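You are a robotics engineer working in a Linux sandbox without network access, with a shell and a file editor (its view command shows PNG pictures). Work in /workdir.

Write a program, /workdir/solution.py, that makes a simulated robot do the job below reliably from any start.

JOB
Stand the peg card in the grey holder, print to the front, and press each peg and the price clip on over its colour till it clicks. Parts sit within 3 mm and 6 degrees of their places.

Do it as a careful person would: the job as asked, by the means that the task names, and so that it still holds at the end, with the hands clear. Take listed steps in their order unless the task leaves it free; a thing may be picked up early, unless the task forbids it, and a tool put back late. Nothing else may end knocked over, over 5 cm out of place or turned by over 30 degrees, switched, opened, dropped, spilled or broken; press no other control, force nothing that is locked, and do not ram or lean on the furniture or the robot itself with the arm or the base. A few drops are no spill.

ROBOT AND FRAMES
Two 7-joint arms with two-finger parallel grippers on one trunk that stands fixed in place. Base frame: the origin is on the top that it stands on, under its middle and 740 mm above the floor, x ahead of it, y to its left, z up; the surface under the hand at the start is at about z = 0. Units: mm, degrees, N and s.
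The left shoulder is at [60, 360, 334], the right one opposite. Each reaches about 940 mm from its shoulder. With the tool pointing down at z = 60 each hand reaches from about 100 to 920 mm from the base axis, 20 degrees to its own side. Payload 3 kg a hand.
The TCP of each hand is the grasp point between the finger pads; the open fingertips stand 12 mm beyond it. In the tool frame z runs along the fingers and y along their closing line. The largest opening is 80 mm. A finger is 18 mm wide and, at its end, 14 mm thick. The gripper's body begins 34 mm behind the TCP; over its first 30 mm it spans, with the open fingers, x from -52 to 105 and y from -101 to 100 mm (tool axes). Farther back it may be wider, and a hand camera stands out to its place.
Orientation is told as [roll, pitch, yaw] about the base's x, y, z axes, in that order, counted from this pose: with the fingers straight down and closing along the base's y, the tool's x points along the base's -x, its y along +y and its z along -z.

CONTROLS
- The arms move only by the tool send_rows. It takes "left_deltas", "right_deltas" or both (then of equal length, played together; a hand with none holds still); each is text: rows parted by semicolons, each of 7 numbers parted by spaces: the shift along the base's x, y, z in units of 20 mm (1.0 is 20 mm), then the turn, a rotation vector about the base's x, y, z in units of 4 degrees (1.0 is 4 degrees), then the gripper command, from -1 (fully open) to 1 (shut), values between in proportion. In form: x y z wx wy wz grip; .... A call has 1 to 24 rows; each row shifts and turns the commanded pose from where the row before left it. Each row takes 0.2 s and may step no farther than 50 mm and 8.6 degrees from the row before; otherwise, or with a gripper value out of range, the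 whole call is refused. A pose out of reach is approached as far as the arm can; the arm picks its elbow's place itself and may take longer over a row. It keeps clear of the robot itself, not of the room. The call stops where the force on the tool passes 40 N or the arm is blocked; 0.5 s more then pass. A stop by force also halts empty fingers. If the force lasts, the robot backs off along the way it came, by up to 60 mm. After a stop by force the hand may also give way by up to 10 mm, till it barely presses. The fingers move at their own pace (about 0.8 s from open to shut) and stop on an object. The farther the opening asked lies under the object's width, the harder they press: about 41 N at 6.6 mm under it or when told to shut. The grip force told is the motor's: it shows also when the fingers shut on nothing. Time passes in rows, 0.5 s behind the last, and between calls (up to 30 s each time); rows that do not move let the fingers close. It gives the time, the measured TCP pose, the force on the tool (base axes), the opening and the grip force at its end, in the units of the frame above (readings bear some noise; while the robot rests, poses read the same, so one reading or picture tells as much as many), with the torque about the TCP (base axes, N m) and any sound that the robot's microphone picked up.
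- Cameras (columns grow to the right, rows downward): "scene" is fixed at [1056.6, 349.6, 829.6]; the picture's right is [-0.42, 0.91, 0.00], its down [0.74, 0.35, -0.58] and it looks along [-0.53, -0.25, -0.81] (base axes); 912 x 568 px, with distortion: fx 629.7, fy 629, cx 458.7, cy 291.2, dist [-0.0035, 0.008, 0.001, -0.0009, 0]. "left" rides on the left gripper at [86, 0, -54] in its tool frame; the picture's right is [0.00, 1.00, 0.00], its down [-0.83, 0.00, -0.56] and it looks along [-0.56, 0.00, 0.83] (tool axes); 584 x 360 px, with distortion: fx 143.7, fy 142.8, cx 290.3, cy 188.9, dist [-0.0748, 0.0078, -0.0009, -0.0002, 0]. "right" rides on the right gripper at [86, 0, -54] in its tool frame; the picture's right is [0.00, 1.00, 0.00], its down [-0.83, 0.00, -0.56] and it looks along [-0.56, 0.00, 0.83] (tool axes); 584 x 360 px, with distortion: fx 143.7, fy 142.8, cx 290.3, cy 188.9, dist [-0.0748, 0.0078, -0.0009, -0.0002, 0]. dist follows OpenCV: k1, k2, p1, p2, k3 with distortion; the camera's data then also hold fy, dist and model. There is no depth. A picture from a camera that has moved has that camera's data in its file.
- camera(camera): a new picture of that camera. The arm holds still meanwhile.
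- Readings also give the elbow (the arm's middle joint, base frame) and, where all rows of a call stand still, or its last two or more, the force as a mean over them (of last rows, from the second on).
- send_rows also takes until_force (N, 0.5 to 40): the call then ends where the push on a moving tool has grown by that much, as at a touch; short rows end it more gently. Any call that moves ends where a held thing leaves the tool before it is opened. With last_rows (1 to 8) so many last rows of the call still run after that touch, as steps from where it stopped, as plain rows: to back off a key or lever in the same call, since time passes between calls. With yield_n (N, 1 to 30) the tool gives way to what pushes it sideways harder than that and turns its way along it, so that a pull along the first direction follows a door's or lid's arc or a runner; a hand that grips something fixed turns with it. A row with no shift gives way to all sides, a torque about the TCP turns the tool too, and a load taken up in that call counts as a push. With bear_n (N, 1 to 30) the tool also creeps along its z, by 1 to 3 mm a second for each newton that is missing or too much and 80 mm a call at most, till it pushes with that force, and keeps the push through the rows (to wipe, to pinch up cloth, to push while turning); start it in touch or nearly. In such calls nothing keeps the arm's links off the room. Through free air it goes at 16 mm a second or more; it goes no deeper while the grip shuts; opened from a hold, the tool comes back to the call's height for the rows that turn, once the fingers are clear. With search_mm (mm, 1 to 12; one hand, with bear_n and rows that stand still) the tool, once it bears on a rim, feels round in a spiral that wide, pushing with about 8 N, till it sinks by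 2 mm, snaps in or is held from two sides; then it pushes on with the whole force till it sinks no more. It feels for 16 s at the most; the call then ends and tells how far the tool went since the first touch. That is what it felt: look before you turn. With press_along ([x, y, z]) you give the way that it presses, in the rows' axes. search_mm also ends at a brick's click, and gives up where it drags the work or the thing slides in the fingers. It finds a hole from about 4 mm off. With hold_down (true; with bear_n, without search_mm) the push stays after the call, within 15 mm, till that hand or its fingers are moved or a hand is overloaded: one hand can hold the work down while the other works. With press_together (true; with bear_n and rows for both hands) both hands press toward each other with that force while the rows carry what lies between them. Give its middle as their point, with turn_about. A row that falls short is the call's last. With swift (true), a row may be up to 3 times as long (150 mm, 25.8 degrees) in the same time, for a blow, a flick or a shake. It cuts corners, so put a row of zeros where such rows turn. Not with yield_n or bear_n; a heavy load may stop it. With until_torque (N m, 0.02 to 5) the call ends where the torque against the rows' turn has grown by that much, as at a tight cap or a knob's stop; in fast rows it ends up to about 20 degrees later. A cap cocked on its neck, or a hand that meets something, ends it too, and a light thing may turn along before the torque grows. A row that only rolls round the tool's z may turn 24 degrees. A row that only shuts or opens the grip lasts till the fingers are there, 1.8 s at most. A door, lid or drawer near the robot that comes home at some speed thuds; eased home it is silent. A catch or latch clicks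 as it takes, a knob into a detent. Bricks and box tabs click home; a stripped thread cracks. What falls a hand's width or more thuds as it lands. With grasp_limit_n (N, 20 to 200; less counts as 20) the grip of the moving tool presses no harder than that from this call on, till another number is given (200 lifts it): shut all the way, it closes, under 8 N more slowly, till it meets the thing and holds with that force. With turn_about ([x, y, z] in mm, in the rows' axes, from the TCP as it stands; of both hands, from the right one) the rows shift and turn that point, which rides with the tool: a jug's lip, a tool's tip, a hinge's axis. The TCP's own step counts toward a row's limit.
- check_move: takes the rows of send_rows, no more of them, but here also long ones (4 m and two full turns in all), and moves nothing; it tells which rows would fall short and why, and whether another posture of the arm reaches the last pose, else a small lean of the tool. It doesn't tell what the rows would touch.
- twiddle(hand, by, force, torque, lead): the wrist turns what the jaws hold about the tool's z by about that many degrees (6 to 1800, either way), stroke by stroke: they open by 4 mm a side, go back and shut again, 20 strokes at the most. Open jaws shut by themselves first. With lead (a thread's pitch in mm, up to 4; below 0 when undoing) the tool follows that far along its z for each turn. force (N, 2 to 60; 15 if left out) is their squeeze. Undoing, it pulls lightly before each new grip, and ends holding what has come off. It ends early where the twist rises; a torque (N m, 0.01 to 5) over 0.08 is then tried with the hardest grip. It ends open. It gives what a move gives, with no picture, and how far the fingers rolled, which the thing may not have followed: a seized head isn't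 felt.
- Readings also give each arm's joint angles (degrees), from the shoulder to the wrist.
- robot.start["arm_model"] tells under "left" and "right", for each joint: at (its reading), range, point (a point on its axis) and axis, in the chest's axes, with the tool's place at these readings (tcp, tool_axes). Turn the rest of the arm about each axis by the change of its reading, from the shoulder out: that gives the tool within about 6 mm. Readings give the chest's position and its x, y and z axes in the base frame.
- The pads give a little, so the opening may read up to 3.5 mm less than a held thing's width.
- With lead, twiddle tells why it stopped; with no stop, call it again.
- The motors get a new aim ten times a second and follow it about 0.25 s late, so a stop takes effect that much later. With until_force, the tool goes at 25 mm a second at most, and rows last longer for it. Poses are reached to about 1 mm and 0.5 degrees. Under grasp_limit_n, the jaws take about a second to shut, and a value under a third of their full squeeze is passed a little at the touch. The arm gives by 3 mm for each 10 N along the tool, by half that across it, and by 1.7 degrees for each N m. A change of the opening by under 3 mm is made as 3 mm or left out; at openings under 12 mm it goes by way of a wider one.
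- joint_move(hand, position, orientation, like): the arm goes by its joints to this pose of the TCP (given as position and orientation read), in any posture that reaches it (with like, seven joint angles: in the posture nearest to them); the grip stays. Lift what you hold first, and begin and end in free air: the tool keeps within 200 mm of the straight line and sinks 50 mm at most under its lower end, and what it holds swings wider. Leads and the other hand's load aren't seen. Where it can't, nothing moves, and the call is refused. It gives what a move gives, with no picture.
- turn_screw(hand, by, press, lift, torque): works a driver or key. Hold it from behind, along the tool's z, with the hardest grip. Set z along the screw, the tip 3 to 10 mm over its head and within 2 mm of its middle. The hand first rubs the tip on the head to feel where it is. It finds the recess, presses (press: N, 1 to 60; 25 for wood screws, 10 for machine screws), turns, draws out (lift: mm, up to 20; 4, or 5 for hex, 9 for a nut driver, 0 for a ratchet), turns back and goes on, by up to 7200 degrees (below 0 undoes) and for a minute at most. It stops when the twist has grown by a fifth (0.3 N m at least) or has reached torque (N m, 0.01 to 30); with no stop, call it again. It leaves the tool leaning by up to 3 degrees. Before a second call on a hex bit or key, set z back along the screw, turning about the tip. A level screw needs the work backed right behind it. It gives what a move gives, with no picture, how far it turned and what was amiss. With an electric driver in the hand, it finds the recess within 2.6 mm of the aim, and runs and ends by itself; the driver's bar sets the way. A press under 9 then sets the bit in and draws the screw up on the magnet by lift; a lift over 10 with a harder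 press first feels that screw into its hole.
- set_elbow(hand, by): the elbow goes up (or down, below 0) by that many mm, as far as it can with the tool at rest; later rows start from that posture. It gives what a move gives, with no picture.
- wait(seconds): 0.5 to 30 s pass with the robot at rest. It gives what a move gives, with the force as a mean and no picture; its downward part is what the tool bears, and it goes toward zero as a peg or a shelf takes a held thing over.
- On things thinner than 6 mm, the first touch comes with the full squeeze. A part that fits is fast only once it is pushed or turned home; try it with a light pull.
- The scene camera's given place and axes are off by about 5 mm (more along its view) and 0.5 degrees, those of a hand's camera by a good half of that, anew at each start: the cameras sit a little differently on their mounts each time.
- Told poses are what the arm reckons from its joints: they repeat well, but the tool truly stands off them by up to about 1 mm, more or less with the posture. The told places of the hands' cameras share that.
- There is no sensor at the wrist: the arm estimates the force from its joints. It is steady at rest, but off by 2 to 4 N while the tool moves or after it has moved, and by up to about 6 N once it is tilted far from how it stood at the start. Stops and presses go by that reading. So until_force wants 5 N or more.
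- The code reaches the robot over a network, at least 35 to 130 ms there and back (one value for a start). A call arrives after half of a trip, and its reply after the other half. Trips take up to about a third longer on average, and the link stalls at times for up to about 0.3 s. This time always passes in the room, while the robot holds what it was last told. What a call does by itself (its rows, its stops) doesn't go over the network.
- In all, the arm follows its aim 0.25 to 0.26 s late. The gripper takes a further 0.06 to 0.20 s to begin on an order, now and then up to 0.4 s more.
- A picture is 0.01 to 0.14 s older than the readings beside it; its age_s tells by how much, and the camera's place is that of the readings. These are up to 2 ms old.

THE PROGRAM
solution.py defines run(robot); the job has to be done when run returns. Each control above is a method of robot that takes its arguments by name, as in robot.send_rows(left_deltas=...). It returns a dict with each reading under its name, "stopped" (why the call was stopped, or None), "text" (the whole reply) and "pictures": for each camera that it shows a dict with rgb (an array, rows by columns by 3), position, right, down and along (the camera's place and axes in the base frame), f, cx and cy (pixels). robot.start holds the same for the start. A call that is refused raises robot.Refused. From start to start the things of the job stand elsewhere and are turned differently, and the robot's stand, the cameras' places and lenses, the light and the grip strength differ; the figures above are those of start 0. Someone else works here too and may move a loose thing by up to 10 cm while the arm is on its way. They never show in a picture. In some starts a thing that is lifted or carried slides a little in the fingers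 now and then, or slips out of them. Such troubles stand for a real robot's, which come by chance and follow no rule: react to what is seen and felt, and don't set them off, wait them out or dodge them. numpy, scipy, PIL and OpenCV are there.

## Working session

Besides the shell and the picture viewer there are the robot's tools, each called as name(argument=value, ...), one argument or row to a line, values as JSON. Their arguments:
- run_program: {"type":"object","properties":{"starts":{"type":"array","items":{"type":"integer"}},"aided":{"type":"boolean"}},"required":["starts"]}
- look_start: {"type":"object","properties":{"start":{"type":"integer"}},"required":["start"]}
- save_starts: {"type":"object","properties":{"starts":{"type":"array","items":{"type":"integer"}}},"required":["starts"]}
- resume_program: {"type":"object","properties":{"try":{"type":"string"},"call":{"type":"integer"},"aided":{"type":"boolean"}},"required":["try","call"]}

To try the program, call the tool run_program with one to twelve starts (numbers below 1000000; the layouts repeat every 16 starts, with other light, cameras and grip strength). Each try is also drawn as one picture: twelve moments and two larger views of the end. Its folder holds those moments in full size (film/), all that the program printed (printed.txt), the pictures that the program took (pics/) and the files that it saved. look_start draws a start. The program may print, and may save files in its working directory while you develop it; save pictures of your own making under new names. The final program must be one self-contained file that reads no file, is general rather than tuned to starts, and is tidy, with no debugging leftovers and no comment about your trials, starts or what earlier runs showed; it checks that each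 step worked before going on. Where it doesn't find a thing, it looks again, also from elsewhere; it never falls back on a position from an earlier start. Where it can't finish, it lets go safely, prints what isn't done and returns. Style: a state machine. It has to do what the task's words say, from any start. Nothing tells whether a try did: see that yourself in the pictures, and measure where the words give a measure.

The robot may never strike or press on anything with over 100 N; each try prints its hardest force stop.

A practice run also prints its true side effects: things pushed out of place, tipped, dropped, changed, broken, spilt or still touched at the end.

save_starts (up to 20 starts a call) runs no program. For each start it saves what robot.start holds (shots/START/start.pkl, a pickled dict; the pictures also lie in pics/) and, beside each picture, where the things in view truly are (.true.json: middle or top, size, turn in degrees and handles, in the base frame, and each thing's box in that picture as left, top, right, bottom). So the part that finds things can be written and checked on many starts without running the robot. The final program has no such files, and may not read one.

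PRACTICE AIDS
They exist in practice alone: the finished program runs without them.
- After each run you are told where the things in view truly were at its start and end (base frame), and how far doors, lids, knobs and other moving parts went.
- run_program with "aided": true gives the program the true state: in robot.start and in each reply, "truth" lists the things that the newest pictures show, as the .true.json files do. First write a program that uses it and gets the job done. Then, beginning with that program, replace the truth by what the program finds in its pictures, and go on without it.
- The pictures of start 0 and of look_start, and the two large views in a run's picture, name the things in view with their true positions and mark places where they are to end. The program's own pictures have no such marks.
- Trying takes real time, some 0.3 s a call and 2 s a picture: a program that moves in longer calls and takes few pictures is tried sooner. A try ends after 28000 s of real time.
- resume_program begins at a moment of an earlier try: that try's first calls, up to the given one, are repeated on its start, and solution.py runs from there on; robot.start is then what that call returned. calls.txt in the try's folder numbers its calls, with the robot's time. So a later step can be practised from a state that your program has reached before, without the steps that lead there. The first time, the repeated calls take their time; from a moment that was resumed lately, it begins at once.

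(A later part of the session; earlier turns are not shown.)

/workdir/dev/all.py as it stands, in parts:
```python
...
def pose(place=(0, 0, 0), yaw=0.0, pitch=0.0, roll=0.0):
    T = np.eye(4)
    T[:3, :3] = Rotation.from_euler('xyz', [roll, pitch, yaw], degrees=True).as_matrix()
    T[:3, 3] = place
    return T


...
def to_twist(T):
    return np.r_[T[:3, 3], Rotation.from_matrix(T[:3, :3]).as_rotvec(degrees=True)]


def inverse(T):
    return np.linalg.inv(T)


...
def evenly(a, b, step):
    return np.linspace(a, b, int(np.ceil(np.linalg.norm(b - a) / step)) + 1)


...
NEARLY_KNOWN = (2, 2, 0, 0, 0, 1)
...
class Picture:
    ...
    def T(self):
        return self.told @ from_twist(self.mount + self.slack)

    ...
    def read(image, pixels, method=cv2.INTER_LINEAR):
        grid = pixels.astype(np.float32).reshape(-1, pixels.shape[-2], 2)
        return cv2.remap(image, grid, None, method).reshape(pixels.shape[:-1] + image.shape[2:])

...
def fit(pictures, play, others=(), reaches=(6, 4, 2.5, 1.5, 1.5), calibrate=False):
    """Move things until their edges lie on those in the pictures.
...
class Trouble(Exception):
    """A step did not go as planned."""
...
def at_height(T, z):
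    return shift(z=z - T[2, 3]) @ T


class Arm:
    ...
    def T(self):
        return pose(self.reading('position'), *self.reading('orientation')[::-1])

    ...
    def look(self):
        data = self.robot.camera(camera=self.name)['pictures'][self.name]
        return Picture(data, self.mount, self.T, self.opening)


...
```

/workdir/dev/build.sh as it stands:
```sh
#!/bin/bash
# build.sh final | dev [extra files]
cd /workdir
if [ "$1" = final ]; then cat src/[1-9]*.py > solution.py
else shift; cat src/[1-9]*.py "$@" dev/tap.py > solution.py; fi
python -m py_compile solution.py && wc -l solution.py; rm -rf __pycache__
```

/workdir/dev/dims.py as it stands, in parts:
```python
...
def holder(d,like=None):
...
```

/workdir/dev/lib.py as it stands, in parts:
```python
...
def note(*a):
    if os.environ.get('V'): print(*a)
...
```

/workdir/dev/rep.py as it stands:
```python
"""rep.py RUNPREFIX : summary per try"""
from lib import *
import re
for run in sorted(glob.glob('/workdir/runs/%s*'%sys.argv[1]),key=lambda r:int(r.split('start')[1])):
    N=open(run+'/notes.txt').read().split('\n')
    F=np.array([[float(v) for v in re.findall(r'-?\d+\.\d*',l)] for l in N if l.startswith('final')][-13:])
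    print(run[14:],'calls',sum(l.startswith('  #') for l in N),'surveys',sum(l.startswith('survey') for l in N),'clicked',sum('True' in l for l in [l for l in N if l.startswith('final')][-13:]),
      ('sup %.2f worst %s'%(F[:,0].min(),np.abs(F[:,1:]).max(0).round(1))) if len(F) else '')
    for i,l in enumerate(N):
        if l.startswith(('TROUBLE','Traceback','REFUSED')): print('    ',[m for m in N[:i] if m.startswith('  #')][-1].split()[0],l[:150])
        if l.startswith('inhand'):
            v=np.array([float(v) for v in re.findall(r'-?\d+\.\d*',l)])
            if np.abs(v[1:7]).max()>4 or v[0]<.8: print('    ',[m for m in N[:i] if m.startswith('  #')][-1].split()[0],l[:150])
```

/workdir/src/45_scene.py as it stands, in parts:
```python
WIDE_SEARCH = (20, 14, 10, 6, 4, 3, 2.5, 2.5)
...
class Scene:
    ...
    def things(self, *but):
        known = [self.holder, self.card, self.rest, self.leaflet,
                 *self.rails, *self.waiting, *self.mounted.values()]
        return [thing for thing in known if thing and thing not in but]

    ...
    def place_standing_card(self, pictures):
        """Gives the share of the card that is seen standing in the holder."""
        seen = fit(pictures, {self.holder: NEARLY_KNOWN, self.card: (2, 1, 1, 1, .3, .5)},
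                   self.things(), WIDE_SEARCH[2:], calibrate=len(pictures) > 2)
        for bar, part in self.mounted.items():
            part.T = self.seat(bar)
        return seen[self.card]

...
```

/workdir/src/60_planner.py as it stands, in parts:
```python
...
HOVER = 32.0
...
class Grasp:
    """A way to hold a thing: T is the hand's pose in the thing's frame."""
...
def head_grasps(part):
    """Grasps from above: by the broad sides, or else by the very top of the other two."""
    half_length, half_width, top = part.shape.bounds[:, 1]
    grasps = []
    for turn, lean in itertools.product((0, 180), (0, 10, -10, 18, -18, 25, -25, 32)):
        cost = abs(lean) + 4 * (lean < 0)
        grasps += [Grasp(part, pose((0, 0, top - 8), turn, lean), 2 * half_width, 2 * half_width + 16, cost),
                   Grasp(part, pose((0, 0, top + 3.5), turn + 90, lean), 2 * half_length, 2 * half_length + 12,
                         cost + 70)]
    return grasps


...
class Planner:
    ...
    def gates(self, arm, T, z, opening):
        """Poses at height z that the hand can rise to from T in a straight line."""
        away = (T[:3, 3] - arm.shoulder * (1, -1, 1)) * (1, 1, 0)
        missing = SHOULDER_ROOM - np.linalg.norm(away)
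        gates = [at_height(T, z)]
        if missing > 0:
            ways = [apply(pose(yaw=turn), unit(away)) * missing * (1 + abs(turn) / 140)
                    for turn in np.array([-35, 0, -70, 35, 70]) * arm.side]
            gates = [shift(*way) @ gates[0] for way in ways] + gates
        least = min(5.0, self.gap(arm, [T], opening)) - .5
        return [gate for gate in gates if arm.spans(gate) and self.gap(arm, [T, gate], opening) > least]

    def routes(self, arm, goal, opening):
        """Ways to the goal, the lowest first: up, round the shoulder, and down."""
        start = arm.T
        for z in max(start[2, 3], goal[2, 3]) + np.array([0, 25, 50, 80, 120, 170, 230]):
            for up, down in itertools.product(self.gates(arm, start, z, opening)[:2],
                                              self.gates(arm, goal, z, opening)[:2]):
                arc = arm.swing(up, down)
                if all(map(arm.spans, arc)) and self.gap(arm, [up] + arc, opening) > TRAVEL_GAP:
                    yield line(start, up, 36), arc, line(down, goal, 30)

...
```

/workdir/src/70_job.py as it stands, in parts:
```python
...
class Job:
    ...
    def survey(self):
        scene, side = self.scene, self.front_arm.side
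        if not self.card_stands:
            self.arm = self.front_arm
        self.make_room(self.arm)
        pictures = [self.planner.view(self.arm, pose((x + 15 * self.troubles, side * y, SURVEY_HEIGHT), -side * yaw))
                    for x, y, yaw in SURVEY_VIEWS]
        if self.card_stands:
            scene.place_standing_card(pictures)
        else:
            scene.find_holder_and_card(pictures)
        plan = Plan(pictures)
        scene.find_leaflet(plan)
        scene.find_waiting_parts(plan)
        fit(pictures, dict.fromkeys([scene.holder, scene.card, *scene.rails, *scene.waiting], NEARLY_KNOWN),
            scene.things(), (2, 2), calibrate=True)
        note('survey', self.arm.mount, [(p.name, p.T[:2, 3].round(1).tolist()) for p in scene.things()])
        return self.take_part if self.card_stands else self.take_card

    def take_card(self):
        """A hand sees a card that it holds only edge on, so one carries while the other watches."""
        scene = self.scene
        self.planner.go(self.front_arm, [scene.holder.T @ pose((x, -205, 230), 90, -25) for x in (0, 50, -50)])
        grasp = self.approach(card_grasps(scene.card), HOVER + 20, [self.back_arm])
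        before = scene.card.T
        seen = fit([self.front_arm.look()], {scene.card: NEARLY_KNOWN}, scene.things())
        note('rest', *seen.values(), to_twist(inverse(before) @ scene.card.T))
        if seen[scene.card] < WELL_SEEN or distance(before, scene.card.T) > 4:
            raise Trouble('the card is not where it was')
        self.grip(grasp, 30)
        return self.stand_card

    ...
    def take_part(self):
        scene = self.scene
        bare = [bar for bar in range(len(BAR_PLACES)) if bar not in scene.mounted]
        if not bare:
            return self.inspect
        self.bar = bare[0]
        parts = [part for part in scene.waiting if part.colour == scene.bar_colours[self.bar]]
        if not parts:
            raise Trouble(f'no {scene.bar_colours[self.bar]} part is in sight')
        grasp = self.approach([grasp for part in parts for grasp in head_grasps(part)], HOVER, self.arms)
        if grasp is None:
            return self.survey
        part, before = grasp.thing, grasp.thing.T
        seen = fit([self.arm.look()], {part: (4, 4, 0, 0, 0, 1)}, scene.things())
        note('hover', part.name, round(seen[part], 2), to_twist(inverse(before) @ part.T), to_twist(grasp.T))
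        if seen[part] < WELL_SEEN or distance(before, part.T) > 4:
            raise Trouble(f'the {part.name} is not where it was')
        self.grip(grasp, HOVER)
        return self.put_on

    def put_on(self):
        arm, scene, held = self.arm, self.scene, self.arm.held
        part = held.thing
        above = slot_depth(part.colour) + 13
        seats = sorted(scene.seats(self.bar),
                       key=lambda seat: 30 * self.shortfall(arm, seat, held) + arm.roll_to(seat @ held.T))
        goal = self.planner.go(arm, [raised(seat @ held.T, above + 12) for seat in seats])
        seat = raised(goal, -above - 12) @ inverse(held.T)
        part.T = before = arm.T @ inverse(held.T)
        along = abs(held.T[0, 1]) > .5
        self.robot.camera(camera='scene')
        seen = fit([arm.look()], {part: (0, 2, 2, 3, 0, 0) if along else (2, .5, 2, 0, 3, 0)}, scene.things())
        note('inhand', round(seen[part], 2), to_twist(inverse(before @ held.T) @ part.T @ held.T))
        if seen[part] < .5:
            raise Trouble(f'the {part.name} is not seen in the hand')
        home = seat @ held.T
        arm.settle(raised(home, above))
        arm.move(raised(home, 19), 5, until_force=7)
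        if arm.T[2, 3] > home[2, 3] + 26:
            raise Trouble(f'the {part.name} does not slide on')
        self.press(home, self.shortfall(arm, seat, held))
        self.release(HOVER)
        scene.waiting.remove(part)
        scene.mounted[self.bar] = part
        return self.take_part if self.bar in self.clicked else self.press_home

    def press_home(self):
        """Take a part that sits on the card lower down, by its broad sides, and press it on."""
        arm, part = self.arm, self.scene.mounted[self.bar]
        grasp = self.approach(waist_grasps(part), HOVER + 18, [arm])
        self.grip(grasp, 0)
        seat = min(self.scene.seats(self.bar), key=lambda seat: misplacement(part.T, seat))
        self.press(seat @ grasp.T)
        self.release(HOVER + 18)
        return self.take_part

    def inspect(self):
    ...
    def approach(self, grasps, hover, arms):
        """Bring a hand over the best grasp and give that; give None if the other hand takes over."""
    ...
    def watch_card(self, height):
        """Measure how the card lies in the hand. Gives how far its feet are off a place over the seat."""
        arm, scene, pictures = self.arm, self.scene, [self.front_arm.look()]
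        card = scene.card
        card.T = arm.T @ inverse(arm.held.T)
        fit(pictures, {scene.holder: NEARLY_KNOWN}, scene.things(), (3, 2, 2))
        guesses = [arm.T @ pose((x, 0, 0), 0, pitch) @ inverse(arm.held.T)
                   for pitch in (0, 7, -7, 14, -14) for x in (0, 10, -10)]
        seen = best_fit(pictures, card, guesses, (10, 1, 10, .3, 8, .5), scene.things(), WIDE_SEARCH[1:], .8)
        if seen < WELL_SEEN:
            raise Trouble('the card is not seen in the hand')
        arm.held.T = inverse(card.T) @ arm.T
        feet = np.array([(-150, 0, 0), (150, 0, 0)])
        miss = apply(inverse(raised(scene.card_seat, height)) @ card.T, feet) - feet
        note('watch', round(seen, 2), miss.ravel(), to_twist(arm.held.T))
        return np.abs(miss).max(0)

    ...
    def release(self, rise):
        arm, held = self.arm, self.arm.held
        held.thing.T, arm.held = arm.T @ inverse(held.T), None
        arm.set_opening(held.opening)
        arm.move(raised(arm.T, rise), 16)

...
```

View /workdir/dev/c1.png

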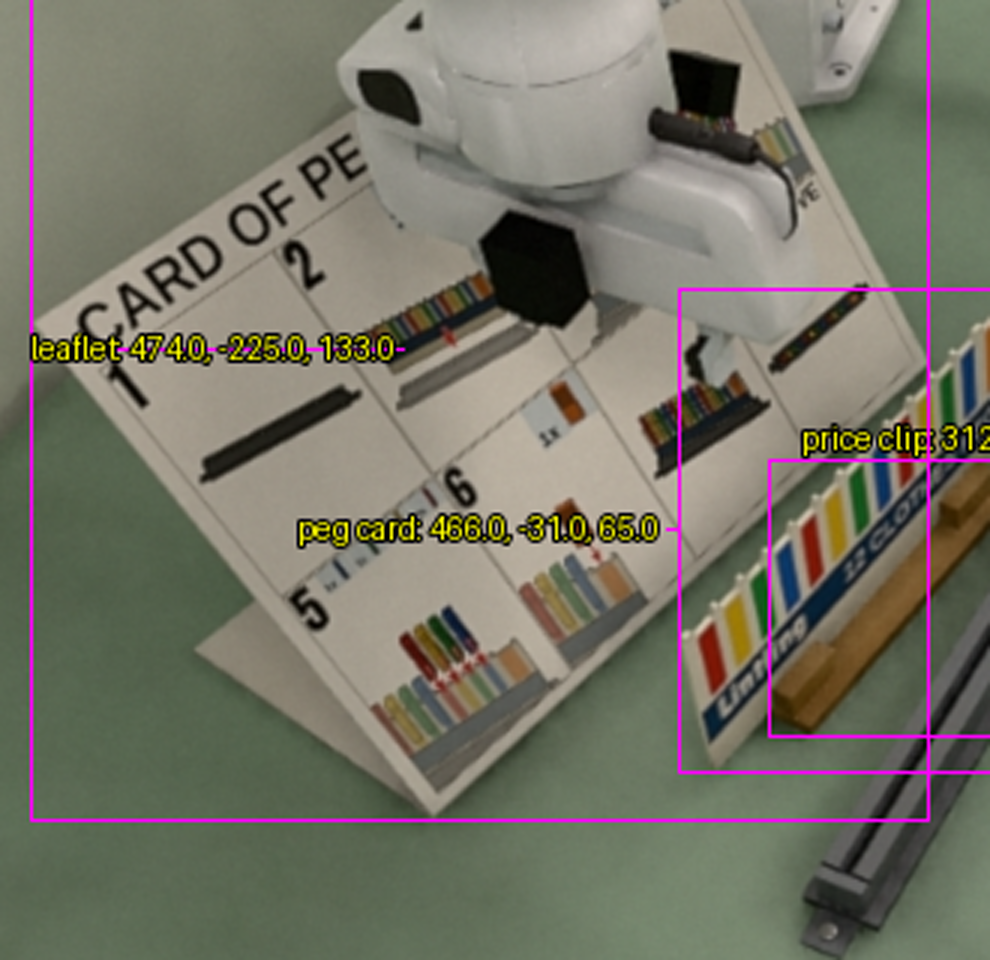

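```bash
cd /workdir && python - <<'E'
import re
def sub(f,a,b,n=1):
    s=open(f).read(); assert a in s,(f,a); open(f,'w').write(s.replace(a,b,n))
sub('src/45_scene.py','''        seen = fit(pictures, {self.holder: NEARLY_KNOWN, self.card: (2, 1, 1, 1, .3, .5)},
                   self.things(), WIDE_SEARCH[2:], calibrate=len(pictures) > 2)
''','''        seen = fit(pictures, {self.card: (2, 1, 1, 1, .3, .5)},
                   self.things(), WIDE_SEARCH[2:], calibrate=len(pictures) > 2)
''')
sub('src/60_planner.py','''        for z in max(start[2, 3], goal[2, 3]) + np.array([0, 25, 50, 80, 120, 170, 230]):
''','''        low, high = sorted((start[2, 3], goal[2, 3]))
        for z in np.r_[high + np.array([0, 25, 50, 80, 120, 170, 230]), evenly(high, low, 60)[1:]]:
''')
sub('src/60_planner.py','''        gates = [at_height(T, z)]
''','''        gates = [at_height(T, max(z, T[2, 3]))]
''')
sub('src/60_planner.py','''(0, 10, -10, 18, -18, 25, -25, 32)):
        cost = abs(lean) + 4 * (lean < 0)
        grasps += [Grasp(part, pose((0, 0, top - 8), turn, lean)''','''(0, 10, -10, 18, -18, 25, -25, 32, 39, 46)):
        cost = abs(lean) + 4 * (lean < 0)
        grasps += [Grasp(part, pose((0, 0, top - 8 + max(lean - 25, 0) / 3), turn, lean)''')
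f='src/70_job.py'
sub(f,"dict.fromkeys([scene.holder, scene.card, *scene.rails","dict.fromkeys([scene.holder] * (not self.card_stands) + [scene.card, *scene.rails")
sub(f,"seen = fit([self.front_arm.look()], {scene.card: NEARLY_KNOWN}, scene.things())","h0 = scene.holder.T\n        seen = fit([self.front_arm.look()], {scene.card: NEARLY_KNOWN, scene.holder: NEARLY_KNOWN}, scene.things(), (3, 2, 2))\n        note('holder', to_twist(inverse(h0) @ scene.holder.T))")
sub(f,"        fit(pictures, {scene.holder: NEARLY_KNOWN}, scene.things(), (3, 2, 2))\n","")
sub(f,'''        self.bar = bare[0]
        parts = [part for part in scene.waiting if part.colour == scene.bar_colours[self.bar]]
        if not parts:
            raise Trouble(f'no {scene.bar_colours[self.bar]} part is in sight')
        grasp = self.approach([grasp for part in parts for grasp in head_grasps(part)], HOVER, self.arms)
''','''        for self.bar in bare[:4]:
            parts = [part for part in scene.waiting if part.colour == scene.bar_colours[self.bar]]
            if not parts:
                continue
            try:
                grasp = self.approach([grasp for part in parts for grasp in head_grasps(part)], HOVER, self.arms)
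                break
            except Trouble as t:
                note('TROUBLE skip', t)
        else:
            self.troubles += 3
            raise Trouble(f'no part is in sight')
''')
sub(f,'''        scene.mounted[self.bar] = part
''','''        scene.mounted[self.bar] = part
        if self.bar in self.clicked:
            part.T = seat
''')
sub(f,'''        self.release(HOVER + 18)
''','''        self.release(HOVER + 18)
        part.T = seat
''')
E
dev/build.sh dev
```

```text
1309 solution.py
```

run_program(
  starts=[16,17,18,24,30,23,28,29],
  aided=true,
)

```text
start 16: the program ran to its end; ended at 597 s after 528 calls; force stops 0; side effects: none; picture: runs/015_start16/film.png
truly, at the start (base frame, mm): peg card middle [466.0, -31.0, 65.0], turned 173.0 degrees; red peg middle [685.0, 178.0, 46.0], turned -168.0 degrees; yellow peg middle [861.0, 216.0, 46.0], turned -168.0 degrees; green peg middle [203.0, 229.0, 46.0], turned 172.0 degrees; blue peg middle [274.0, 219.0, 46.0], turned 172.0 degrees; red peg middle [167.0, 234.0, 46.0], turned 172.0 degrees; yellow peg middle [756.0, 193.0, 46.0], turned -168.0 degrees; green peg middle [826.0, 208.0, 46.0], turned -168.0 degrees; blue peg middle [310.0, 214.0, 46.0], turned 172.0 degrees; red peg middle [238.0, 224.0, 46.0], turned 172.0 degrees; yellow peg middle [791.0, 200.0, 46.0], turned -168.0 degrees; green peg middle [132.0, 239.0, 46.0], turned 172.0 degrees; blue peg middle [720.0, 185.0, 46.0], turned -168.0 degrees; price clip middle [312.0, 114.0, 38.0], turned -174.0 degrees; leaflet middle [474.0, -225.0, 133.0], turned 169.0 degrees; peg rail middle [221.0, 227.0, 15.0], turned 172.0 degrees
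truly, at the end (base frame, mm): peg card middle [501.0, 50.0, 63.0], turned -180.0 degrees; red peg middle [634.0, 50.0, 109.0], turned -180.0 degrees; yellow peg middle [446.0, 50.0, 109.0], turned -180.0 degrees; green peg middle [509.0, 50.0, 109.0], turned 180.0 degrees; blue peg middle [404.0, 50.0, 109.0], turned -180.0 degrees; red peg middle [466.0, 50.0, 109.0], turned 180.0 degrees; yellow peg middle [613.0, 50.0, 109.0], turned 180.0 degrees; green peg middle [593.0, 50.0, 109.0], turned -180.0 degrees; blue peg middle [488.0, 50.0, 109.0], turned -179.0 degrees; red peg middle [551.0, 50.0, 109.0], turned -180.0 degrees; yellow peg middle [530.0, 50.0, 109.0], turned 180.0 degrees; green peg middle [425.0, 50.0, 109.0], turned 0.0 degrees; blue peg middle [571.0, 50.0, 109.0], turned -180.0 degrees; price clip middle [373.0, 50.0, 117.0], turned -180.0 degrees; clip rail middle [312.0, 113.0, 15.0], turned -174.0 degrees; card rest middle [466.0, -31.0, 14.0], turned 173.0 degrees

start 17: the program ran to its end; ended at 619 s after 468 calls; force stops 0; side effects: none; picture: runs/015_start17/film.png
truly, at the start (base frame, mm): peg card middle [526.0, 59.0, 65.0], turned 5.0 degrees; red peg middle [288.0, -172.0, 46.0], turned 5.0 degrees; yellow peg middle [109.0, -187.0, 46.0], turned 5.0 degrees; green peg middle [732.0, -201.0, 46.0], turned -26.0 degrees; blue peg middle [667.0, -169.0, 46.0], turned -26.0 degrees; red peg middle [764.0, -217.0, 46.0], turned -26.0 degrees; yellow peg middle [216.0, -178.0, 46.0], turned 5.0 degrees; green peg middle [145.0, -184.0, 46.0], turned 5.0 degrees; blue peg middle [635.0, -153.0, 46.0], turned -26.0 degrees; red peg middle [700.0, -185.0, 46.0], turned -26.0 degrees; yellow peg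 middle [181.0, -181.0, 46.0], turned 5.0 degrees; green peg middle [796.0, -233.0, 46.0], turned -26.0 degrees; blue peg middle [252.0, -175.0, 46.0], turned 5.0 degrees; price clip middle [826.0, 38.0, 38.0], turned 4.0 degrees; leaflet middle [575.0, 235.0, 133.0], turned -7.0 degrees; card rest middle [526.0, 59.0, 14.0], turned 5.0 degrees
truly, at the end (base frame, mm): peg card middle [500.0, -51.0, 63.0], turned 0.0 degrees; red peg middle [534.0, -52.0, 109.0], turned 1.0 degrees; yellow peg middle [555.0, -52.0, 109.0], turned 0.0 degrees; green peg middle [408.0, -52.0, 109.0], turned 0.0 degrees; blue peg middle [429.0, -52.0, 109.0], turned 0.0 degrees; red peg middle [450.0, -52.0, 109.0], turned 0.0 degrees; yellow peg middle [387.0, -52.0, 109.0], turned 0.0 degrees; green peg middle [576.0, -52.0, 109.0], turned 0.0 degrees; blue peg middle [597.0, -52.0, 109.0], turned 0.0 degrees; red peg middle [367.0, -52.0, 109.0], turned 0.0 degrees; yellow peg middle [471.0, -52.0, 109.0], turned 0.0 degrees; green peg middle [493.0, -52.0, 109.0], turned 1.0 degrees; blue peg middle [513.0, -52.0, 109.0], turned 0.0 degrees; price clip middle [628.0, -52.0, 117.0], turned 0.0 degrees; peg rail middle [716.0, -193.0, 15.0], turned -26.0 degrees; card rest middle [526.0, 59.0, 14.0], turned 5.0 degrees
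put_on: the red peg does not slide on
put_on: the green peg does not slide on

start 18: the program ran to its end; ended at 494 s after 380 calls; force stops 0; side effects: none; picture: runs/015_start18/film.png
truly, at the start (base frame, mm): peg card middle [482.0, -21.0, 65.0], turned 0.0 degrees; red peg middle [339.0, -255.0, 46.0], turned 28.0 degrees; yellow peg middle [181.0, -341.0, 46.0], turned 28.0 degrees; green peg middle [618.0, -201.0, 46.0], turned 5.0 degrees; blue peg middle [547.0, -207.0, 46.0], turned 5.0 degrees; red peg middle [654.0, -197.0, 46.0], turned 5.0 degrees; yellow peg middle [276.0, -289.0, 46.0], turned 28.0 degrees; green peg middle [212.0, -324.0, 46.0], turned 28.0 degrees; blue peg middle [511.0, -211.0, 46.0], turned 5.0 degrees; red peg middle [582.0, -204.0, 46.0], turned 5.0 degrees; yellow peg middle [244.0, -307.0, 46.0], turned 28.0 degrees; green peg middle [690.0, -194.0, 46.0], turned 5.0 degrees; blue peg middle [307.0, -272.0, 46.0], turned 28.0 degrees; price clip middle [706.0, -105.0, 38.0], turned 26.0 degrees; card rest middle [482.0, -21.0, 14.0], turned 0.0 degrees; leaflet middle [508.0, 187.0, 133.0], turned 10.0 degrees
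truly, at the end (base frame, mm): peg card middle [449.0, -101.0, 63.0], turned 0.0 degrees; red peg middle [315.0, -103.0, 109.0], turned 0.0 degrees; yellow peg middle [181.0, -341.0, 46.0], turned 28.0 degrees; green peg middle [441.0, -103.0, 109.0], turned 0.0 degrees; blue peg middle [546.0, -103.0, 109.0], turned 0.0 degrees; red peg middle [399.0, -103.0, 109.0], turned 0.0 degrees; yellow peg middle [336.0, -103.0, 109.0], turned 0.0 degrees; green peg middle [212.0, -324.0, 46.0], turned 28.0 degrees; blue peg middle [463.0, -103.0, 109.0], turned 0.0 degrees; red peg middle [483.0, -103.0, 109.0], turned 0.0 degrees; yellow peg middle [419.0, -103.0, 109.0], turned 1.0 degrees; green peg middle [357.0, -103.0, 109.0], turned 0.0 degrees; blue peg middle [378.0, -103.0, 109.0], turned -1.0 degrees; price clip middle [577.0, -103.0, 117.0], turned 0.0 degrees; leaflet middle [508.0, 187.0, 133.0], turned 10.0 degrees
take_part: no part is in sight
take_part: no part is in sight

start 24: the program ran to its end; ended at 669 s after 575 calls; force stops 0; side effects: none; picture: runs/015_start24/film.png
truly, at the start (base frame, mm): peg card middle [578.0, 8.0, 65.0], turned -1.0 degrees; red peg middle [331.0, -298.0, 46.0], turned -32.0 degrees; yellow peg middle [178.0, -203.0, 46.0], turned -32.0 degrees; green peg middle [675.0, -194.0, 46.0], turned -7.0 degrees; blue peg middle [603.0, -186.0, 46.0], turned -7.0 degrees; red peg middle [710.0, -198.0, 46.0], turned -7.0 degrees; yellow peg middle [270.0, -260.0, 46.0], turned -32.0 degrees; green peg middle [209.0, -222.0, 46.0], turned -32.0 degrees; blue peg middle [567.0, -181.0, 46.0], turned -7.0 degrees; red peg middle [639.0, -190.0, 46.0], turned -7.0 degrees; yellow peg middle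 [240.0, -241.0, 46.0], turned -32.0 degrees; green peg middle [746.0, -202.0, 46.0], turned -7.0 degrees; blue peg middle [301.0, -279.0, 46.0], turned -32.0 degrees; price clip middle [788.0, 6.0, 38.0], turned -28.0 degrees; card rest middle [578.0, 8.0, 14.0], turned -1.0 degrees; leaflet middle [391.0, 170.0, 133.0], turned -5.0 degrees
truly, at the end (base frame, mm): peg card middle [499.0, -98.0, 63.0], turned 0.0 degrees; red peg middle [450.0, -97.0, 109.0], turned 0.0 degrees; yellow peg middle [555.0, -97.0, 109.0], turned 0.0 degrees; green peg middle [408.0, -97.0, 109.0], turned 0.0 degrees; blue peg middle [597.0, -97.0, 109.0], turned 0.0 degrees; red peg middle [365.0, -97.0, 109.0], turned 0.0 degrees; yellow peg middle [386.0, -97.0, 109.0], turned 0.0 degrees; green peg middle [575.0, -97.0, 109.0], turned 0.0 degrees; blue peg middle [512.0, -97.0, 109.0], turned 0.0 degrees; red peg middle [533.0, -97.0, 109.0], turned 0.0 degrees; yellow peg middle [470.0, -97.0, 109.0], turned 0.0 degrees; green peg middle [491.0, -97.0, 109.0], turned 0.0 degrees; blue peg middle [428.0, -97.0, 109.0], turned 0.0 degrees; price clip middle [611.0, -144.0, 5.0], turned 81.0 degrees; peg rail middle [657.0, -192.0, 15.0], turned -7.0 degrees; card rest middle [578.0, 9.0, 14.0], turned -1.0 degrees
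take_part: the fingers missed the green peg
press_home: the fingers missed the price clip

start 30: the program ran to its end; ended at 475 s after 387 calls; force stops 0; side effects: none; picture: runs/015_start30/film.png
truly, at the start (base frame, mm): peg card middle [600.0, -18.0, 65.0], turned -176.0 degrees; red peg middle [619.0, 160.0, 46.0], turned -151.0 degrees; yellow peg middle [777.0, 246.0, 46.0], turned -151.0 degrees; green peg middle [240.0, 236.0, 46.0], turned 142.0 degrees; blue peg middle [297.0, 192.0, 46.0], turned 142.0 degrees; red peg middle [211.0, 258.0, 46.0], turned 142.0 degrees; yellow peg middle [682.0, 194.0, 46.0], turned -151.0 degrees; green peg middle [746.0, 229.0, 46.0], turned -151.0 degrees; blue peg middle [325.0, 170.0, 46.0], turned 142.0 degrees; red peg middle [268.0, 214.0, 46.0], turned 142.0 degrees; yellow peg middle [714.0, 212.0, 46.0], turned -151.0 degrees; green peg middle [183.0, 280.0, 46.0], turned 142.0 degrees; blue peg middle [651.0, 177.0, 46.0], turned -151.0 degrees; price clip middle [229.0, 78.0, 38.0], turned 171.0 degrees; card rest middle [600.0, -18.0, 14.0], turned -176.0 degrees; leaflet middle [373.0, -209.0, 133.0], turned 173.0 degrees
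truly, at the end (base frame, mm): peg card middle [499.0, 50.0, 63.0], turned -180.0 degrees; red peg middle [633.0, 50.0, 109.0], turned 180.0 degrees; yellow peg middle [612.0, 50.0, 109.0], turned -180.0 degrees; green peg middle [507.0, 50.0, 109.0], turned -180.0 degrees; blue peg middle [401.0, 50.0, 109.0], turned -179.0 degrees; red peg middle [465.0, 50.0, 109.0], turned 0.0 degrees; yellow peg middle [444.0, 50.0, 109.0], turned 180.0 degrees; green peg middle [591.0, 50.0, 109.0], turned -180.0 degrees; blue peg middle [485.0, 50.0, 109.0], turned -180.0 degrees; red peg middle [548.0, 50.0, 109.0], turned -180.0 degrees; yellow peg middle [527.0, 50.0, 109.0], turned -180.0 degrees; green peg middle [183.0, 280.0, 46.0], turned 142.0 degrees; blue peg middle [571.0, 50.0, 109.0], turned -180.0 degrees; price clip middle [371.0, 50.0, 117.0], turned -180.0 degrees; leaflet middle [373.0, -209.0, 133.0], turned 173.0 degrees
take_part: no part is in sight
take_part: no part is in sight

start 23: the program ran to its end; ended at 446 s after 391 calls; force stops 0; side effects: none; picture: runs/015_start23/film.png
truly, at the start (base frame, mm): peg card middle [587.0, 38.0, 65.0], turned 1.0 degrees; red peg middle [310.0, -135.0, 46.0], turned 22.0 degrees; yellow peg middle [143.0, -203.0, 46.0], turned 22.0 degrees; green peg middle [690.0, -196.0, 46.0], turned 6.0 degrees; blue peg middle [618.0, -204.0, 46.0], turned 6.0 degrees; red peg middle [726.0, -192.0, 46.0], turned 6.0 degrees; yellow peg middle [243.0, -162.0, 46.0], turned 22.0 degrees; green peg middle [176.0, -189.0, 46.0], turned 22.0 degrees; blue peg middle [582.0, -208.0, 46.0], turned 6.0 degrees; red peg middle [654.0, -200.0, 46.0], turned 6.0 degrees; yellow peg middle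 [210.0, -176.0, 46.0], turned 22.0 degrees; green peg middle [761.0, -188.0, 46.0], turned 6.0 degrees; blue peg middle [276.0, -149.0, 46.0], turned 22.0 degrees; price clip middle [755.0, -95.0, 38.0], turned -7.0 degrees; leaflet middle [508.0, 210.0, 133.0], turned -8.0 degrees; card rest middle [587.0, 38.0, 14.0], turned 1.0 degrees
truly, at the end (base frame, mm): peg card middle [501.0, -50.0, 63.0], turned 0.0 degrees; red peg middle [450.0, -50.0, 109.0], turned 1.0 degrees; yellow peg middle [556.0, -50.0, 109.0], turned 1.0 degrees; green peg middle [409.0, -50.0, 109.0], turned 0.0 degrees; blue peg middle [597.0, -50.0, 109.0], turned 1.0 degrees; red peg middle [366.0, -50.0, 109.0], turned 0.0 degrees; yellow peg middle [388.0, -50.0, 109.0], turned 0.0 degrees; green peg middle [577.0, -50.0, 109.0], turned 0.0 degrees; blue peg middle [514.0, -50.0, 109.0], turned 0.0 degrees; red peg middle [535.0, -50.0, 109.0], turned 0.0 degrees; yellow peg middle [472.0, -50.0, 109.0], turned 0.0 degrees; green peg middle [492.0, -50.0, 109.0], turned 0.0 degrees; blue peg middle [429.0, -50.0, 109.0], turned 0.0 degrees; price clip middle [629.0, -50.0, 117.0], turned 0.0 degrees; peg rail middle [672.0, -198.0, 15.0], turned 6.0 degrees; card rest middle [587.0, 38.0, 14.0], turned 1.0 degrees

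start 28: the program ran to its end; ended at 547 s after 439 calls; force stops 0; side effects: none; picture: runs/015_start28/film.png
truly, at the start (base frame, mm): peg card middle [446.0, 35.0, 65.0], turned -5.0 degrees; red peg middle [333.0, -142.0, 46.0], turned 19.0 degrees; yellow peg middle [162.0, -200.0, 46.0], turned 19.0 degrees; green peg middle [691.0, -199.0, 46.0], turned -31.0 degrees; blue peg middle [629.0, -162.0, 46.0], turned -31.0 degrees; red peg middle [722.0, -217.0, 46.0], turned -31.0 degrees; yellow peg middle [264.0, -165.0, 46.0], turned 19.0 degrees; green peg middle [196.0, -188.0, 46.0], turned 19.0 degrees; blue peg middle [598.0, -144.0, 46.0], turned -31.0 degrees; red peg middle [660.0, -180.0, 46.0], turned -31.0 degrees; yellow peg middle [230.0, -177.0, 46.0], turned 19.0 degrees; green peg middle [753.0, -235.0, 46.0], turned -31.0 degrees; blue peg middle [299.0, -154.0, 46.0], turned 19.0 degrees; price clip middle [679.0, -57.0, 38.0], turned 15.0 degrees; clip rail middle [679.0, -57.0, 15.0], turned 15.0 degrees; card rest middle [446.0, 35.0, 14.0], turned -5.0 degrees
truly, at the end (base frame, mm): peg card middle [399.0, -51.0, 63.0], turned 0.0 degrees; red peg middle [434.0, -52.0, 109.0], turned 0.0 degrees; yellow peg middle [370.0, -52.0, 109.0], turned 0.0 degrees; green peg middle [308.0, -52.0, 109.0], turned 0.0 degrees; blue peg middle [412.0, -52.0, 109.0], turned 0.0 degrees; red peg middle [350.0, -52.0, 109.0], turned 0.0 degrees; yellow peg middle [454.0, -52.0, 109.0], turned 0.0 degrees; green peg middle [475.0, -52.0, 109.0], turned 0.0 degrees; blue peg middle [329.0, -52.0, 109.0], turned 1.0 degrees; red peg middle [266.0, -52.0, 109.0], turned 0.0 degrees; yellow peg middle [286.0,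 -52.0, 109.0], turned 0.0 degrees; green peg middle [391.0, -52.0, 109.0], turned 0.0 degrees; blue peg middle [496.0, -52.0, 109.0], turned -180.0 degrees; price clip middle [527.0, -52.0, 117.0], turned 0.0 degrees; card rest middle [446.0, 34.0, 14.0], turned -5.0 degrees; clip rail middle [679.0, -56.0, 15.0], turned 15.0 degrees
put_on: the blue peg does not slide on
put_on: the blue peg does not slide on

start 29: the program ran to its end; ended at 490 s after 403 calls; force stops 0; side effects: none; picture: runs/015_start29/film.png
truly, at the start (base frame, mm): peg card middle [496.0, 49.0, 65.0], turned -4.0 degrees; red peg middle [459.0, -199.0, 46.0], turned 36.0 degrees; yellow peg middle [313.0, -304.0, 46.0], turned 36.0 degrees; green peg middle [813.0, -163.0, 46.0], turned 27.0 degrees; blue peg middle [748.0, -195.0, 46.0], turned 27.0 degrees; red peg middle [845.0, -146.0, 46.0], turned 27.0 degrees; yellow peg middle [401.0, -241.0, 46.0], turned 36.0 degrees; green peg middle [342.0, -283.0, 46.0], turned 36.0 degrees; blue peg middle [716.0, -211.0, 46.0], turned 27.0 degrees; red peg middle [780.0, -179.0, 46.0], turned 27.0 degrees; yellow peg middle [372.0, -262.0, 46.0], turned 36.0 degrees; green peg middle [877.0, -130.0, 46.0], turned 27.0 degrees; blue peg middle [430.0, -220.0, 46.0], turned 36.0 degrees; price clip middle [767.0, 30.0, 38.0], turned -15.0 degrees; leaflet middle [531.0, 279.0, 133.0], turned -19.0 degrees; peg rail middle [386.0, -252.0, 15.0], turned 36.0 degrees
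truly, at the end (base frame, mm): peg card middle [551.0, -50.0, 63.0], turned 0.0 degrees; red peg middle [417.0, -50.0, 109.0], turned 0.0 degrees; yellow peg middle [606.0, -50.0, 109.0], turned 0.0 degrees; green peg middle [460.0, -50.0, 109.0], turned 0.0 degrees; blue peg middle [479.0, -50.0, 109.0], turned 1.0 degrees; red peg middle [585.0, -50.0, 109.0], turned 0.0 degrees; yellow peg middle [438.0, -50.0, 109.0], turned 0.0 degrees; green peg middle [544.0, -50.0, 109.0], turned 0.0 degrees; blue peg middle [564.0, -50.0, 109.0], turned 0.0 degrees; red peg middle [502.0, -50.0, 109.0], turned 0.0 degrees; yellow peg middle [522.0, -50.0, 109.0], turned 0.0 degrees; green peg middle [628.0, -50.0, 109.0], turned -180.0 degrees; blue peg middle [647.0, -50.0, 109.0], turned 0.0 degrees; price clip middle [679.0, -50.0, 117.0], turned 0.0 degrees; peg rail middle [796.0, -171.0, 15.0], turned 27.0 degrees; clip rail middle [767.0, 30.0, 15.0], turned -15.0 degrees
```

```bash
cd /workdir/dev && python rep.py 015; grep -h -E '^(holder|card )' ../runs/015*/notes.txt
```

```text
015_start16 calls 528 surveys 4 clicked 13 sup 0.76 worst [1.6 0.9 1.8 0.5 1.4 0.3]
015_start17 calls 468 surveys 4 clicked 13 sup 0.82 worst [2.  0.5 1.2 0.5 1.1 0.3]
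     #162 TROUBLE the red peg does not slide on
     #220 TROUBLE the green peg does not slide on
015_start18 calls 380 surveys 2 clicked 0 
     #298 TROUBLE skip the right hand did not arrive: out of reach
     #299 TROUBLE skip the right hand did not arrive: out of reach
     #327 TROUBLE skip the right hand did not arrive: out of reach
     #328 TROUBLE skip the right hand did not arrive: out of reach
     #358 TROUBLE skip the right hand did not arrive: out of reach
     #359 TROUBLE skip the right hand did not arrive: out of reach
     #359 TROUBLE no part is in sight
     #379 TROUBLE skip the right hand did not arrive: out of reach
     #380 TROUBLE skip the right hand did not arrive: out of reach
     #380 TROUBLE no part is in sight
015_start23 calls 391 surveys 1 clicked 13 sup 0.83 worst [1.2 1.  1.  0.5 1.  0.2]
015_start24 calls 575 surveys 5 clicked 12 sup 0.34 worst [1.  0.8 1.5 0.6 1.1 0.2]
     #420 TROUBLE the fingers missed the green peg
     #553 TROUBLE the fingers missed the price clip
015_start28 calls 439 surveys 2 clicked 13 sup 0.82 worst [1.4 0.4 0.6 0.2 1.  0.2]
     #365 TROUBLE the blue peg does not slide on
     #374 TROUBLE the blue peg does not slide on
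015_start29 calls 403 surveys 2 clicked 13 sup 0.70 worst [1.7 0.8 1.3 0.5 2.2 0.3]
015_start30 calls 387 surveys 2 clicked 0 
     #301 TROUBLE skip the left hand did not arrive: out of reach
     #339 TROUBLE skip the left hand did not arrive: out of reach
     #367 TROUBLE skip the left hand did not arrive: out of reach
     #367 TROUBLE no part is in sight
     #387 TROUBLE skip the left hand did not arrive: out of reach
     #387 TROUBLE no part is in sight
holder [-0.29 -0.62  0.    0.    0.   -0.11]
card 0.972972972972973 [-0.51  0.87  0.37  0.38  0.08  0.13]
holder [ 0.43 -0.38  0.    0.   -0.    0.07]
card 0.9711375212224108 [-1.52  0.39  0.65  2.22  0.04 -0.07]
holder [-0.36 -0.14  0.    0.    0.   -0.28]
card 0.9695431472081218 [ 0.09  1.19  0.71  2.22 -0.01  0.27]
holder [-0.08  0.16  0.    0.   -0.    0.3 ]
card 0.9728353140916808 [ 0.23 -0.43  0.68  0.02 -0.   -0.18]
holder [ 0.21  0.5   0.    0.   -0.    0.01]
card 0.9711864406779661 [-0.52 -0.37  0.59  0.16  0.05  0.08]
holder [ 0.28 -0.72  0.    0.    0.    0.09]
card 0.9695945945945946 [-0.35  0.74  0.9   0.37 -0.   -0.01]
holder [-0.02  0.39  0.    0.    0.   -0.05]
card 0.9728813559322034 [0.17 0.1  0.32 0.63 0.12 0.11]
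holder [ 0.29 -0.35 -0.    0.   -0.    0.19]
card 0.961082910321489 [ 0.11  0.27  0.53  0.3  -0.   -0.1 ]
```

```bash
cd /workdir && cat > dev/ctx.sh <<'E'
#!/bin/bash
# ctx.sh run call before after
f=/workdir/runs/$1/notes.txt; n=$(grep -n "^  #$2 " $f | head -1 | cut -d: -f1); sed -n "$((n-$3)),$((n+$4))p" $f | sed 's/, / /g;s/  */ /g' | cut -c1-${5:-190}
E
chmod +x dev/ctx.sh; dev/ctx.sh 015_start17 162 8 12; echo; dev/ctx.sh 015_start28 365 17 26; echo; dev/ctx.sh 015_start18 298 3 3 400; echo;  dev/ctx.sh 015_start24 420 8 1; echo; dev/ctx.sh 015_start24 553 34 2
```

```text
STATE put_on 4
 #156 check every row is in reach
 #157 t196 r [448.6 -53.8 197.5] [2.3 -0.2 0.1] F [-1.0 0.1 1.3] w 15.8 42.4 
 #158 camera scene
 #159 camera right
inhand 1.0 [-0.16 -0.04 1.63 -0. 1.86 0. ]
 #160 t197 r [449.6 -53.9 186.3] [2.3 -0.3 0.1] F [-0.6 0.5 0.7] w 15.8 41.8 
 #161 t198 r [448.1 -54.2 185.2] [2.1 0.5 -0.4] F [0.3 0.5 0.7] w 15.8 41.7 
 #162 t200 r [448.8 -53.6 171.4] [2.1 0.4 0.1] F [-1.2 0.8 0.8] w 15.8 42.2 {'until_force': 7} stopped in row 5 (right hand): the force on the tool changed by as much as was asked; the comma
TROUBLE the red peg does not slide on
STATE recover 4
 #163 camera scene
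 #164 t201 r [448.8 -54.2 211.0] [2.1 0.3 0.1] F [-0.5 0.9 -0.4] w 15.8 41.8 
STATE put_on 4
 #165 check every row is in reach
 #166 t203 r [448.4 -53.7 198.2] [2.1 -0.2 0.0] F [-1.0 1.7 -0.2] w 15.8 42.4 
 #167 camera scene
 #168 camera right
inhand 1.0 [-0.35 -0.2 1.24 -0. 1.48 0. ]
 #169 t204 r [449.3 -54.1 185.1] [2.4 0.2 0.0] F [-0.9 1.7 1.2] w 15.8 42.0 
 #170 t206 r [449.1 -54.0 155.5] [2.4 0.2 0.0] F [-0.6 1.0 1.7] w 15.8 41.9 {'until_force': 7} stopped in row 7 (right hand): the force on the tool changed by as much as was asked; the comma

 #351 t447 r [-242.1 -621.4 470.3] [0.1 -0.1 -139.0] F [0.5 1.1 -0.2] w 32.9 0.0 
 #352 check every row is in reach
 #353 t451 l [297.6 -154.0 114.5] [0.2 -0.1 109.3] F [1.5 0.3 0.8] w 23.9 0.0 
 #354 camera left
hover blue peg 1.0 [ 0.2 0.28 0. -0. -0. 0.06] [ 0. 0. 71. 0. 0. 90.]
 #355 t452 l [298.1 -154.5 107.3] [-0.1 0.3 108.8] F [-0.7 -0.5 1.4] w 23.9 0.0 
 #356 t454 l [297.8 -154.0 82.9] [0.2 -0.2 109.4] F [1.5 -1.1 0.6] w 23.9 0.0 {'until_force': 9} 
 #357 t455 l [297.8 -154.0 83.0] [0.2 -0.2 109.4] F [1.3 -1.2 0.7] w 11.3 26.9 
 #358 t457 l [297.9 -153.6 114.8] [-0.2 -0.5 109.0] F [-0.6 0.7 -0.1] w 11.3 26.9 
STATE put_on 11
 #359 check every row is in reach
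 #360 t462 l [478.8 -65.7 235.0] [0.4 1.0 -105.6] F [0.5 -1.2 0.8] w 11.3 26.6 
 #361 t464 l [496.7 -52.1 210.3] [0.1 1.0 -90.1] F [0.0 0.0 0.0] w 11.3 26.8 
 #362 camera scene
 #363 camera left
inhand 1.0 [ 1.28 -0. 0.05 0. 1.56 0. ]
 #364 t465 l [496.9 -51.4 198.1] [0.1 1.1 -89.6] F [1.5 0.8 -0.5] w 11.3 27.1 
 #365 t467 l [497.7 -51.1 183.8] [-0.1 0.6 -89.6] F [0.0 1.9 0.4] w 11.3 27.2 {'until_force': 7} stopped in row 5 (left hand): the force on the tool changed by as much as was asked; the comm
TROUBLE the blue peg does not slide on
STATE recover 11
 #366 camera scene
 #367 t468 l [497.4 -51.5 224.1] [-0.2 0.6 -89.6] F [-0.2 -0.1 -0.6] w 11.3 26.9 
STATE put_on 11
 #368 check every row is in reach
 #369 t470 l [496.6 -50.9 209.1] [0.2 0.4 -90.1] F [0.5 -0.4 -0.2] w 11.3 27.1 
 #370 camera scene
 #371 camera left
inhand 1.0 [ 1.74 -0. 0.21 0. 1.79 0. ]
 #372 t471 l [497.3 -52.1 198.6] [0.4 0.8 -90.1] F [0.8 -0.3 1.1] w 11.3 27.2 
 #373 t472 l [496.4 -51.8 198.6] [0.0 1.1 -89.6] F [1.3 0.4 1.3] w 11.3 27.0 
 #374 t473 l [497.6 -51.6 183.4] [-0.3 0.7 -89.6] F [-0.7 -0.1 -0.1] w 11.3 27.1 {'until_force': 7} stopped in row 6 (left hand): the force on the tool changed by as much as was asked; the c
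TROUBLE the blue peg does not slide on
STATE recover 11
 #375 camera scene
 #376 t475 l [497.6 -51.3 223.5] [-0.2 0.7 -89.6] F [-0.3 -1.2 -0.1] w 11.3 27.0 
STATE put_on 11
 #377 check every row is in reach
 #378 t477 l [495.9 -51.3 209.7] [0.1 0.4 -90.2] F [-0.8 0.5 0.2] w 11.3 26.8 
 #379 camera scene
 #380 camera left
inhand 1.0 [ 2.82 0. -0.58 -0. 2.48 -0. ]
 #381 t478 l [497.6 -51.6 198.6] [0.3 0.7 -89.8] F [-0.8 -0.1 0.1] w 11.3 27.1 
 #382 t479 l [496.9 -50.9 198.2] [0.2 0.7 -89.8] F [0.3 -0.7 0.3] w 11.3 26.8 
 #383 t481 l [497.1 -52.9 168.1] [-0.1 0.8 -89.8] F [1.2 -1.2 3.3] w 11.3 27.7 {'until_force': 7} 

 #295 check every row is in reach
 #296 t358 r [488.4 -260.5 468.7] [-1.1 -0.1 75.0] F [2.1 2.1 2.0] w 32.7 0.0 
 #297 t361 r [460.2 -359.4 468.9] [0.0 -0.2 -0.2] F [0.0 2.9 2.0] w 32.7 0.1 
 #298 t365 r [-58.0 -741.6 469.8] [-0.2 0.3 -107.1] F [0.9 -0.4 0.3] w 32.7 0.0 
TROUBLE skip the right hand did not arrive: out of reach
 #299 t366 r [-61.2 -741.1 471.4] [-0.2 0.3 -107.5] F [1.7 -0.9 -0.7] w 32.7 0.0 
TROUBLE skip the right hand did not arrive: out of reach

 #413 t447 l [209.8 -221.2 105.3] [-0.2 0.3 148.5] F [0.0 0.7 -0.9] w 32.8 0.1 
 #414 camera left
hover green peg 0.98 [-0.4 0.2 0. -0. -0. 0.3] [ 0. 0. 59.5 0. 0. 180. ]
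 #415 t448 l [210.0 -221.2 103.0] [-0.2 0.3 148.5] F [-0.9 0.5 -1.3] w 32.8 0.1 
 #416 t448 l [210.0 -221.2 103.0] [-0.2 0.3 148.5] F [-0.8 0.6 -1.3] w 32.8 0.1 
 #417 t449 l [209.7 -221.0 102.1] [0.1 0.2 148.5] F [0.1 1.3 -1.6] w 32.8 0.1 {'until_force': 9} 
 #418 t450 l [209.7 -221.0 102.1] [0.3 0.1 148.5] F [0.3 0.3 -1.2] w 32.8 0.1 
 #419 t451 l [209.7 -221.0 102.1] [0.3 0.1 148.5] F [0.3 0.2 -1.0] w 32.8 0.0 
 #420 t452 l [209.7 -220.9 102.0] [0.3 0.1 148.5] F [0.3 0.3 -1.1] w 0.0 29.1 
TROUBLE the fingers missed the green peg

 #525 t604 r [595.6 -103.4 117.0] [-2.5 0.0 179.7] F [1.0 0.4 0.3] w 15.9 38.3 
 #526 t605 r [595.4 -103.5 116.7] [-2.7 -0.2 179.7] F [0.8 0.1 -1.3] w 32.8 0.0 
 #527 t607 r [594.8 -104.0 166.4] [-2.7 -0.2 179.6] F [0.9 -1.7 -0.7] w 32.8 0.3 
STATE take_part 11
 #528 check every row is in reach
 #529 t610 r [787.9 7.1 87.6] [-0.2 18.3 152.2] F [1.6 -1.9 -1.1] w 26.8 0.1 
 #530 camera right
hover price clip 1.0 [-1.11 -1.18 0. -0. 0. -0.34] [ 0. 0. 43.6 -28.16 0. 177.78]
 #531 t611 r [787.2 6.3 79.7] [0.2 18.0 151.8] F [0.4 -0.6 0.1] w 26.8 0.0 
 #532 t613 r [787.3 6.2 55.7] [0.2 18.0 151.8] F [1.3 0.6 -0.1] w 26.8 0.0 {'until_force': 9} 
 #533 t614 r [787.2 6.2 55.4] [0.0 17.6 151.7] F [2.8 0.8 1.0] w 10.7 37.7 
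 #534 t615 r [786.4 5.6 87.1] [0.1 18.2 151.8] F [1.2 -0.5 -0.5] w 10.7 37.9 
STATE put_on 12
 #535 check every row is in reach
 #536 t618 r [626.9 -104.7 183.2] [-3.1 18.2 179.1] F [1.7 -2.4 0.9] w 10.7 38.7 
 #537 camera scene
 #538 camera right
inhand 1.0 [ 0.93 1.05 0.31 -0. 2.53 -0. ]
 #539 t620 r [627.2 -105.4 170.2] [-3.1 18.2 179.0] F [0.0 -0.7 -0.2] w 10.7 38.4 
 #540 t621 r [627.3 -104.7 156.2] [-2.7 18.1 179.1] F [0.7 -1.2 3.9] w 10.7 38.1 {'until_force': 7} 
 #541 t622 r [627.3 -104.5 156.1] [-2.9 18.2 179.1] F [1.4 -1.2 11.6] w 10.7 38.1 
 #542 t623 r [627.3 -104.3 156.0] [-3.1 18.1 178.6] F [1.6 -1.6 17.0] w 10.7 37.5 
 #543 t624 r [627.6 -104.0 156.0] [-2.9 18.1 179.3] F [-0.3 -1.3 22.0] w 10.7 38.0 
 #544 t625 r [627.6 -105.0 155.7] [-3.4 18.2 178.7] F [1.7 -2.7 30.6] w 10.7 37.9 
 #545 t626 r [627.6 -104.0 155.8] [-2.8 18.5 178.9] F [2.9 -2.5 35.7] w 10.7 37.9 
press 20.4 33
 #546 t628 r [627.6 -103.7 156.0] [-2.8 18.3 178.6] F [1.1 -3.0 5.5] w 10.7 37.9 
 #547 t629 r [627.5 -103.5 156.0] [-2.7 18.3 178.6] F [2.4 -2.3 -1.1] w 26.5 0.0 
 #548 t630 r [627.5 -103.9 185.0] [-2.7 18.3 178.6] F [1.4 -1.4 0.2] w 26.5 0.0 thud 
STATE press_home 12
 #549 check every row is in reach
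 #550 t632 r [627.5 -102.8 189.9] [-2.8 0.3 179.5] F [0.5 -0.1 1.7] w 26.5 0.1 
 #551 t633 r [626.9 -103.4 181.2] [-2.8 0.3 179.5] F [0.1 0.6 -0.2] w 26.5 0.2 
 #552 t635 r [627.4 -102.4 139.5] [-2.3 0.5 179.5] F [-0.2 -1.3 1.4] w 26.5 0.1 {'until_force': 9} 
 #553 t637 r [627.3 -102.2 139.7] [-2.4 0.5 179.5] F [0.2 -2.0 1.5] w 0.0 30.1 
TROUBLE the fingers missed the price clip
STATE recover 12
```

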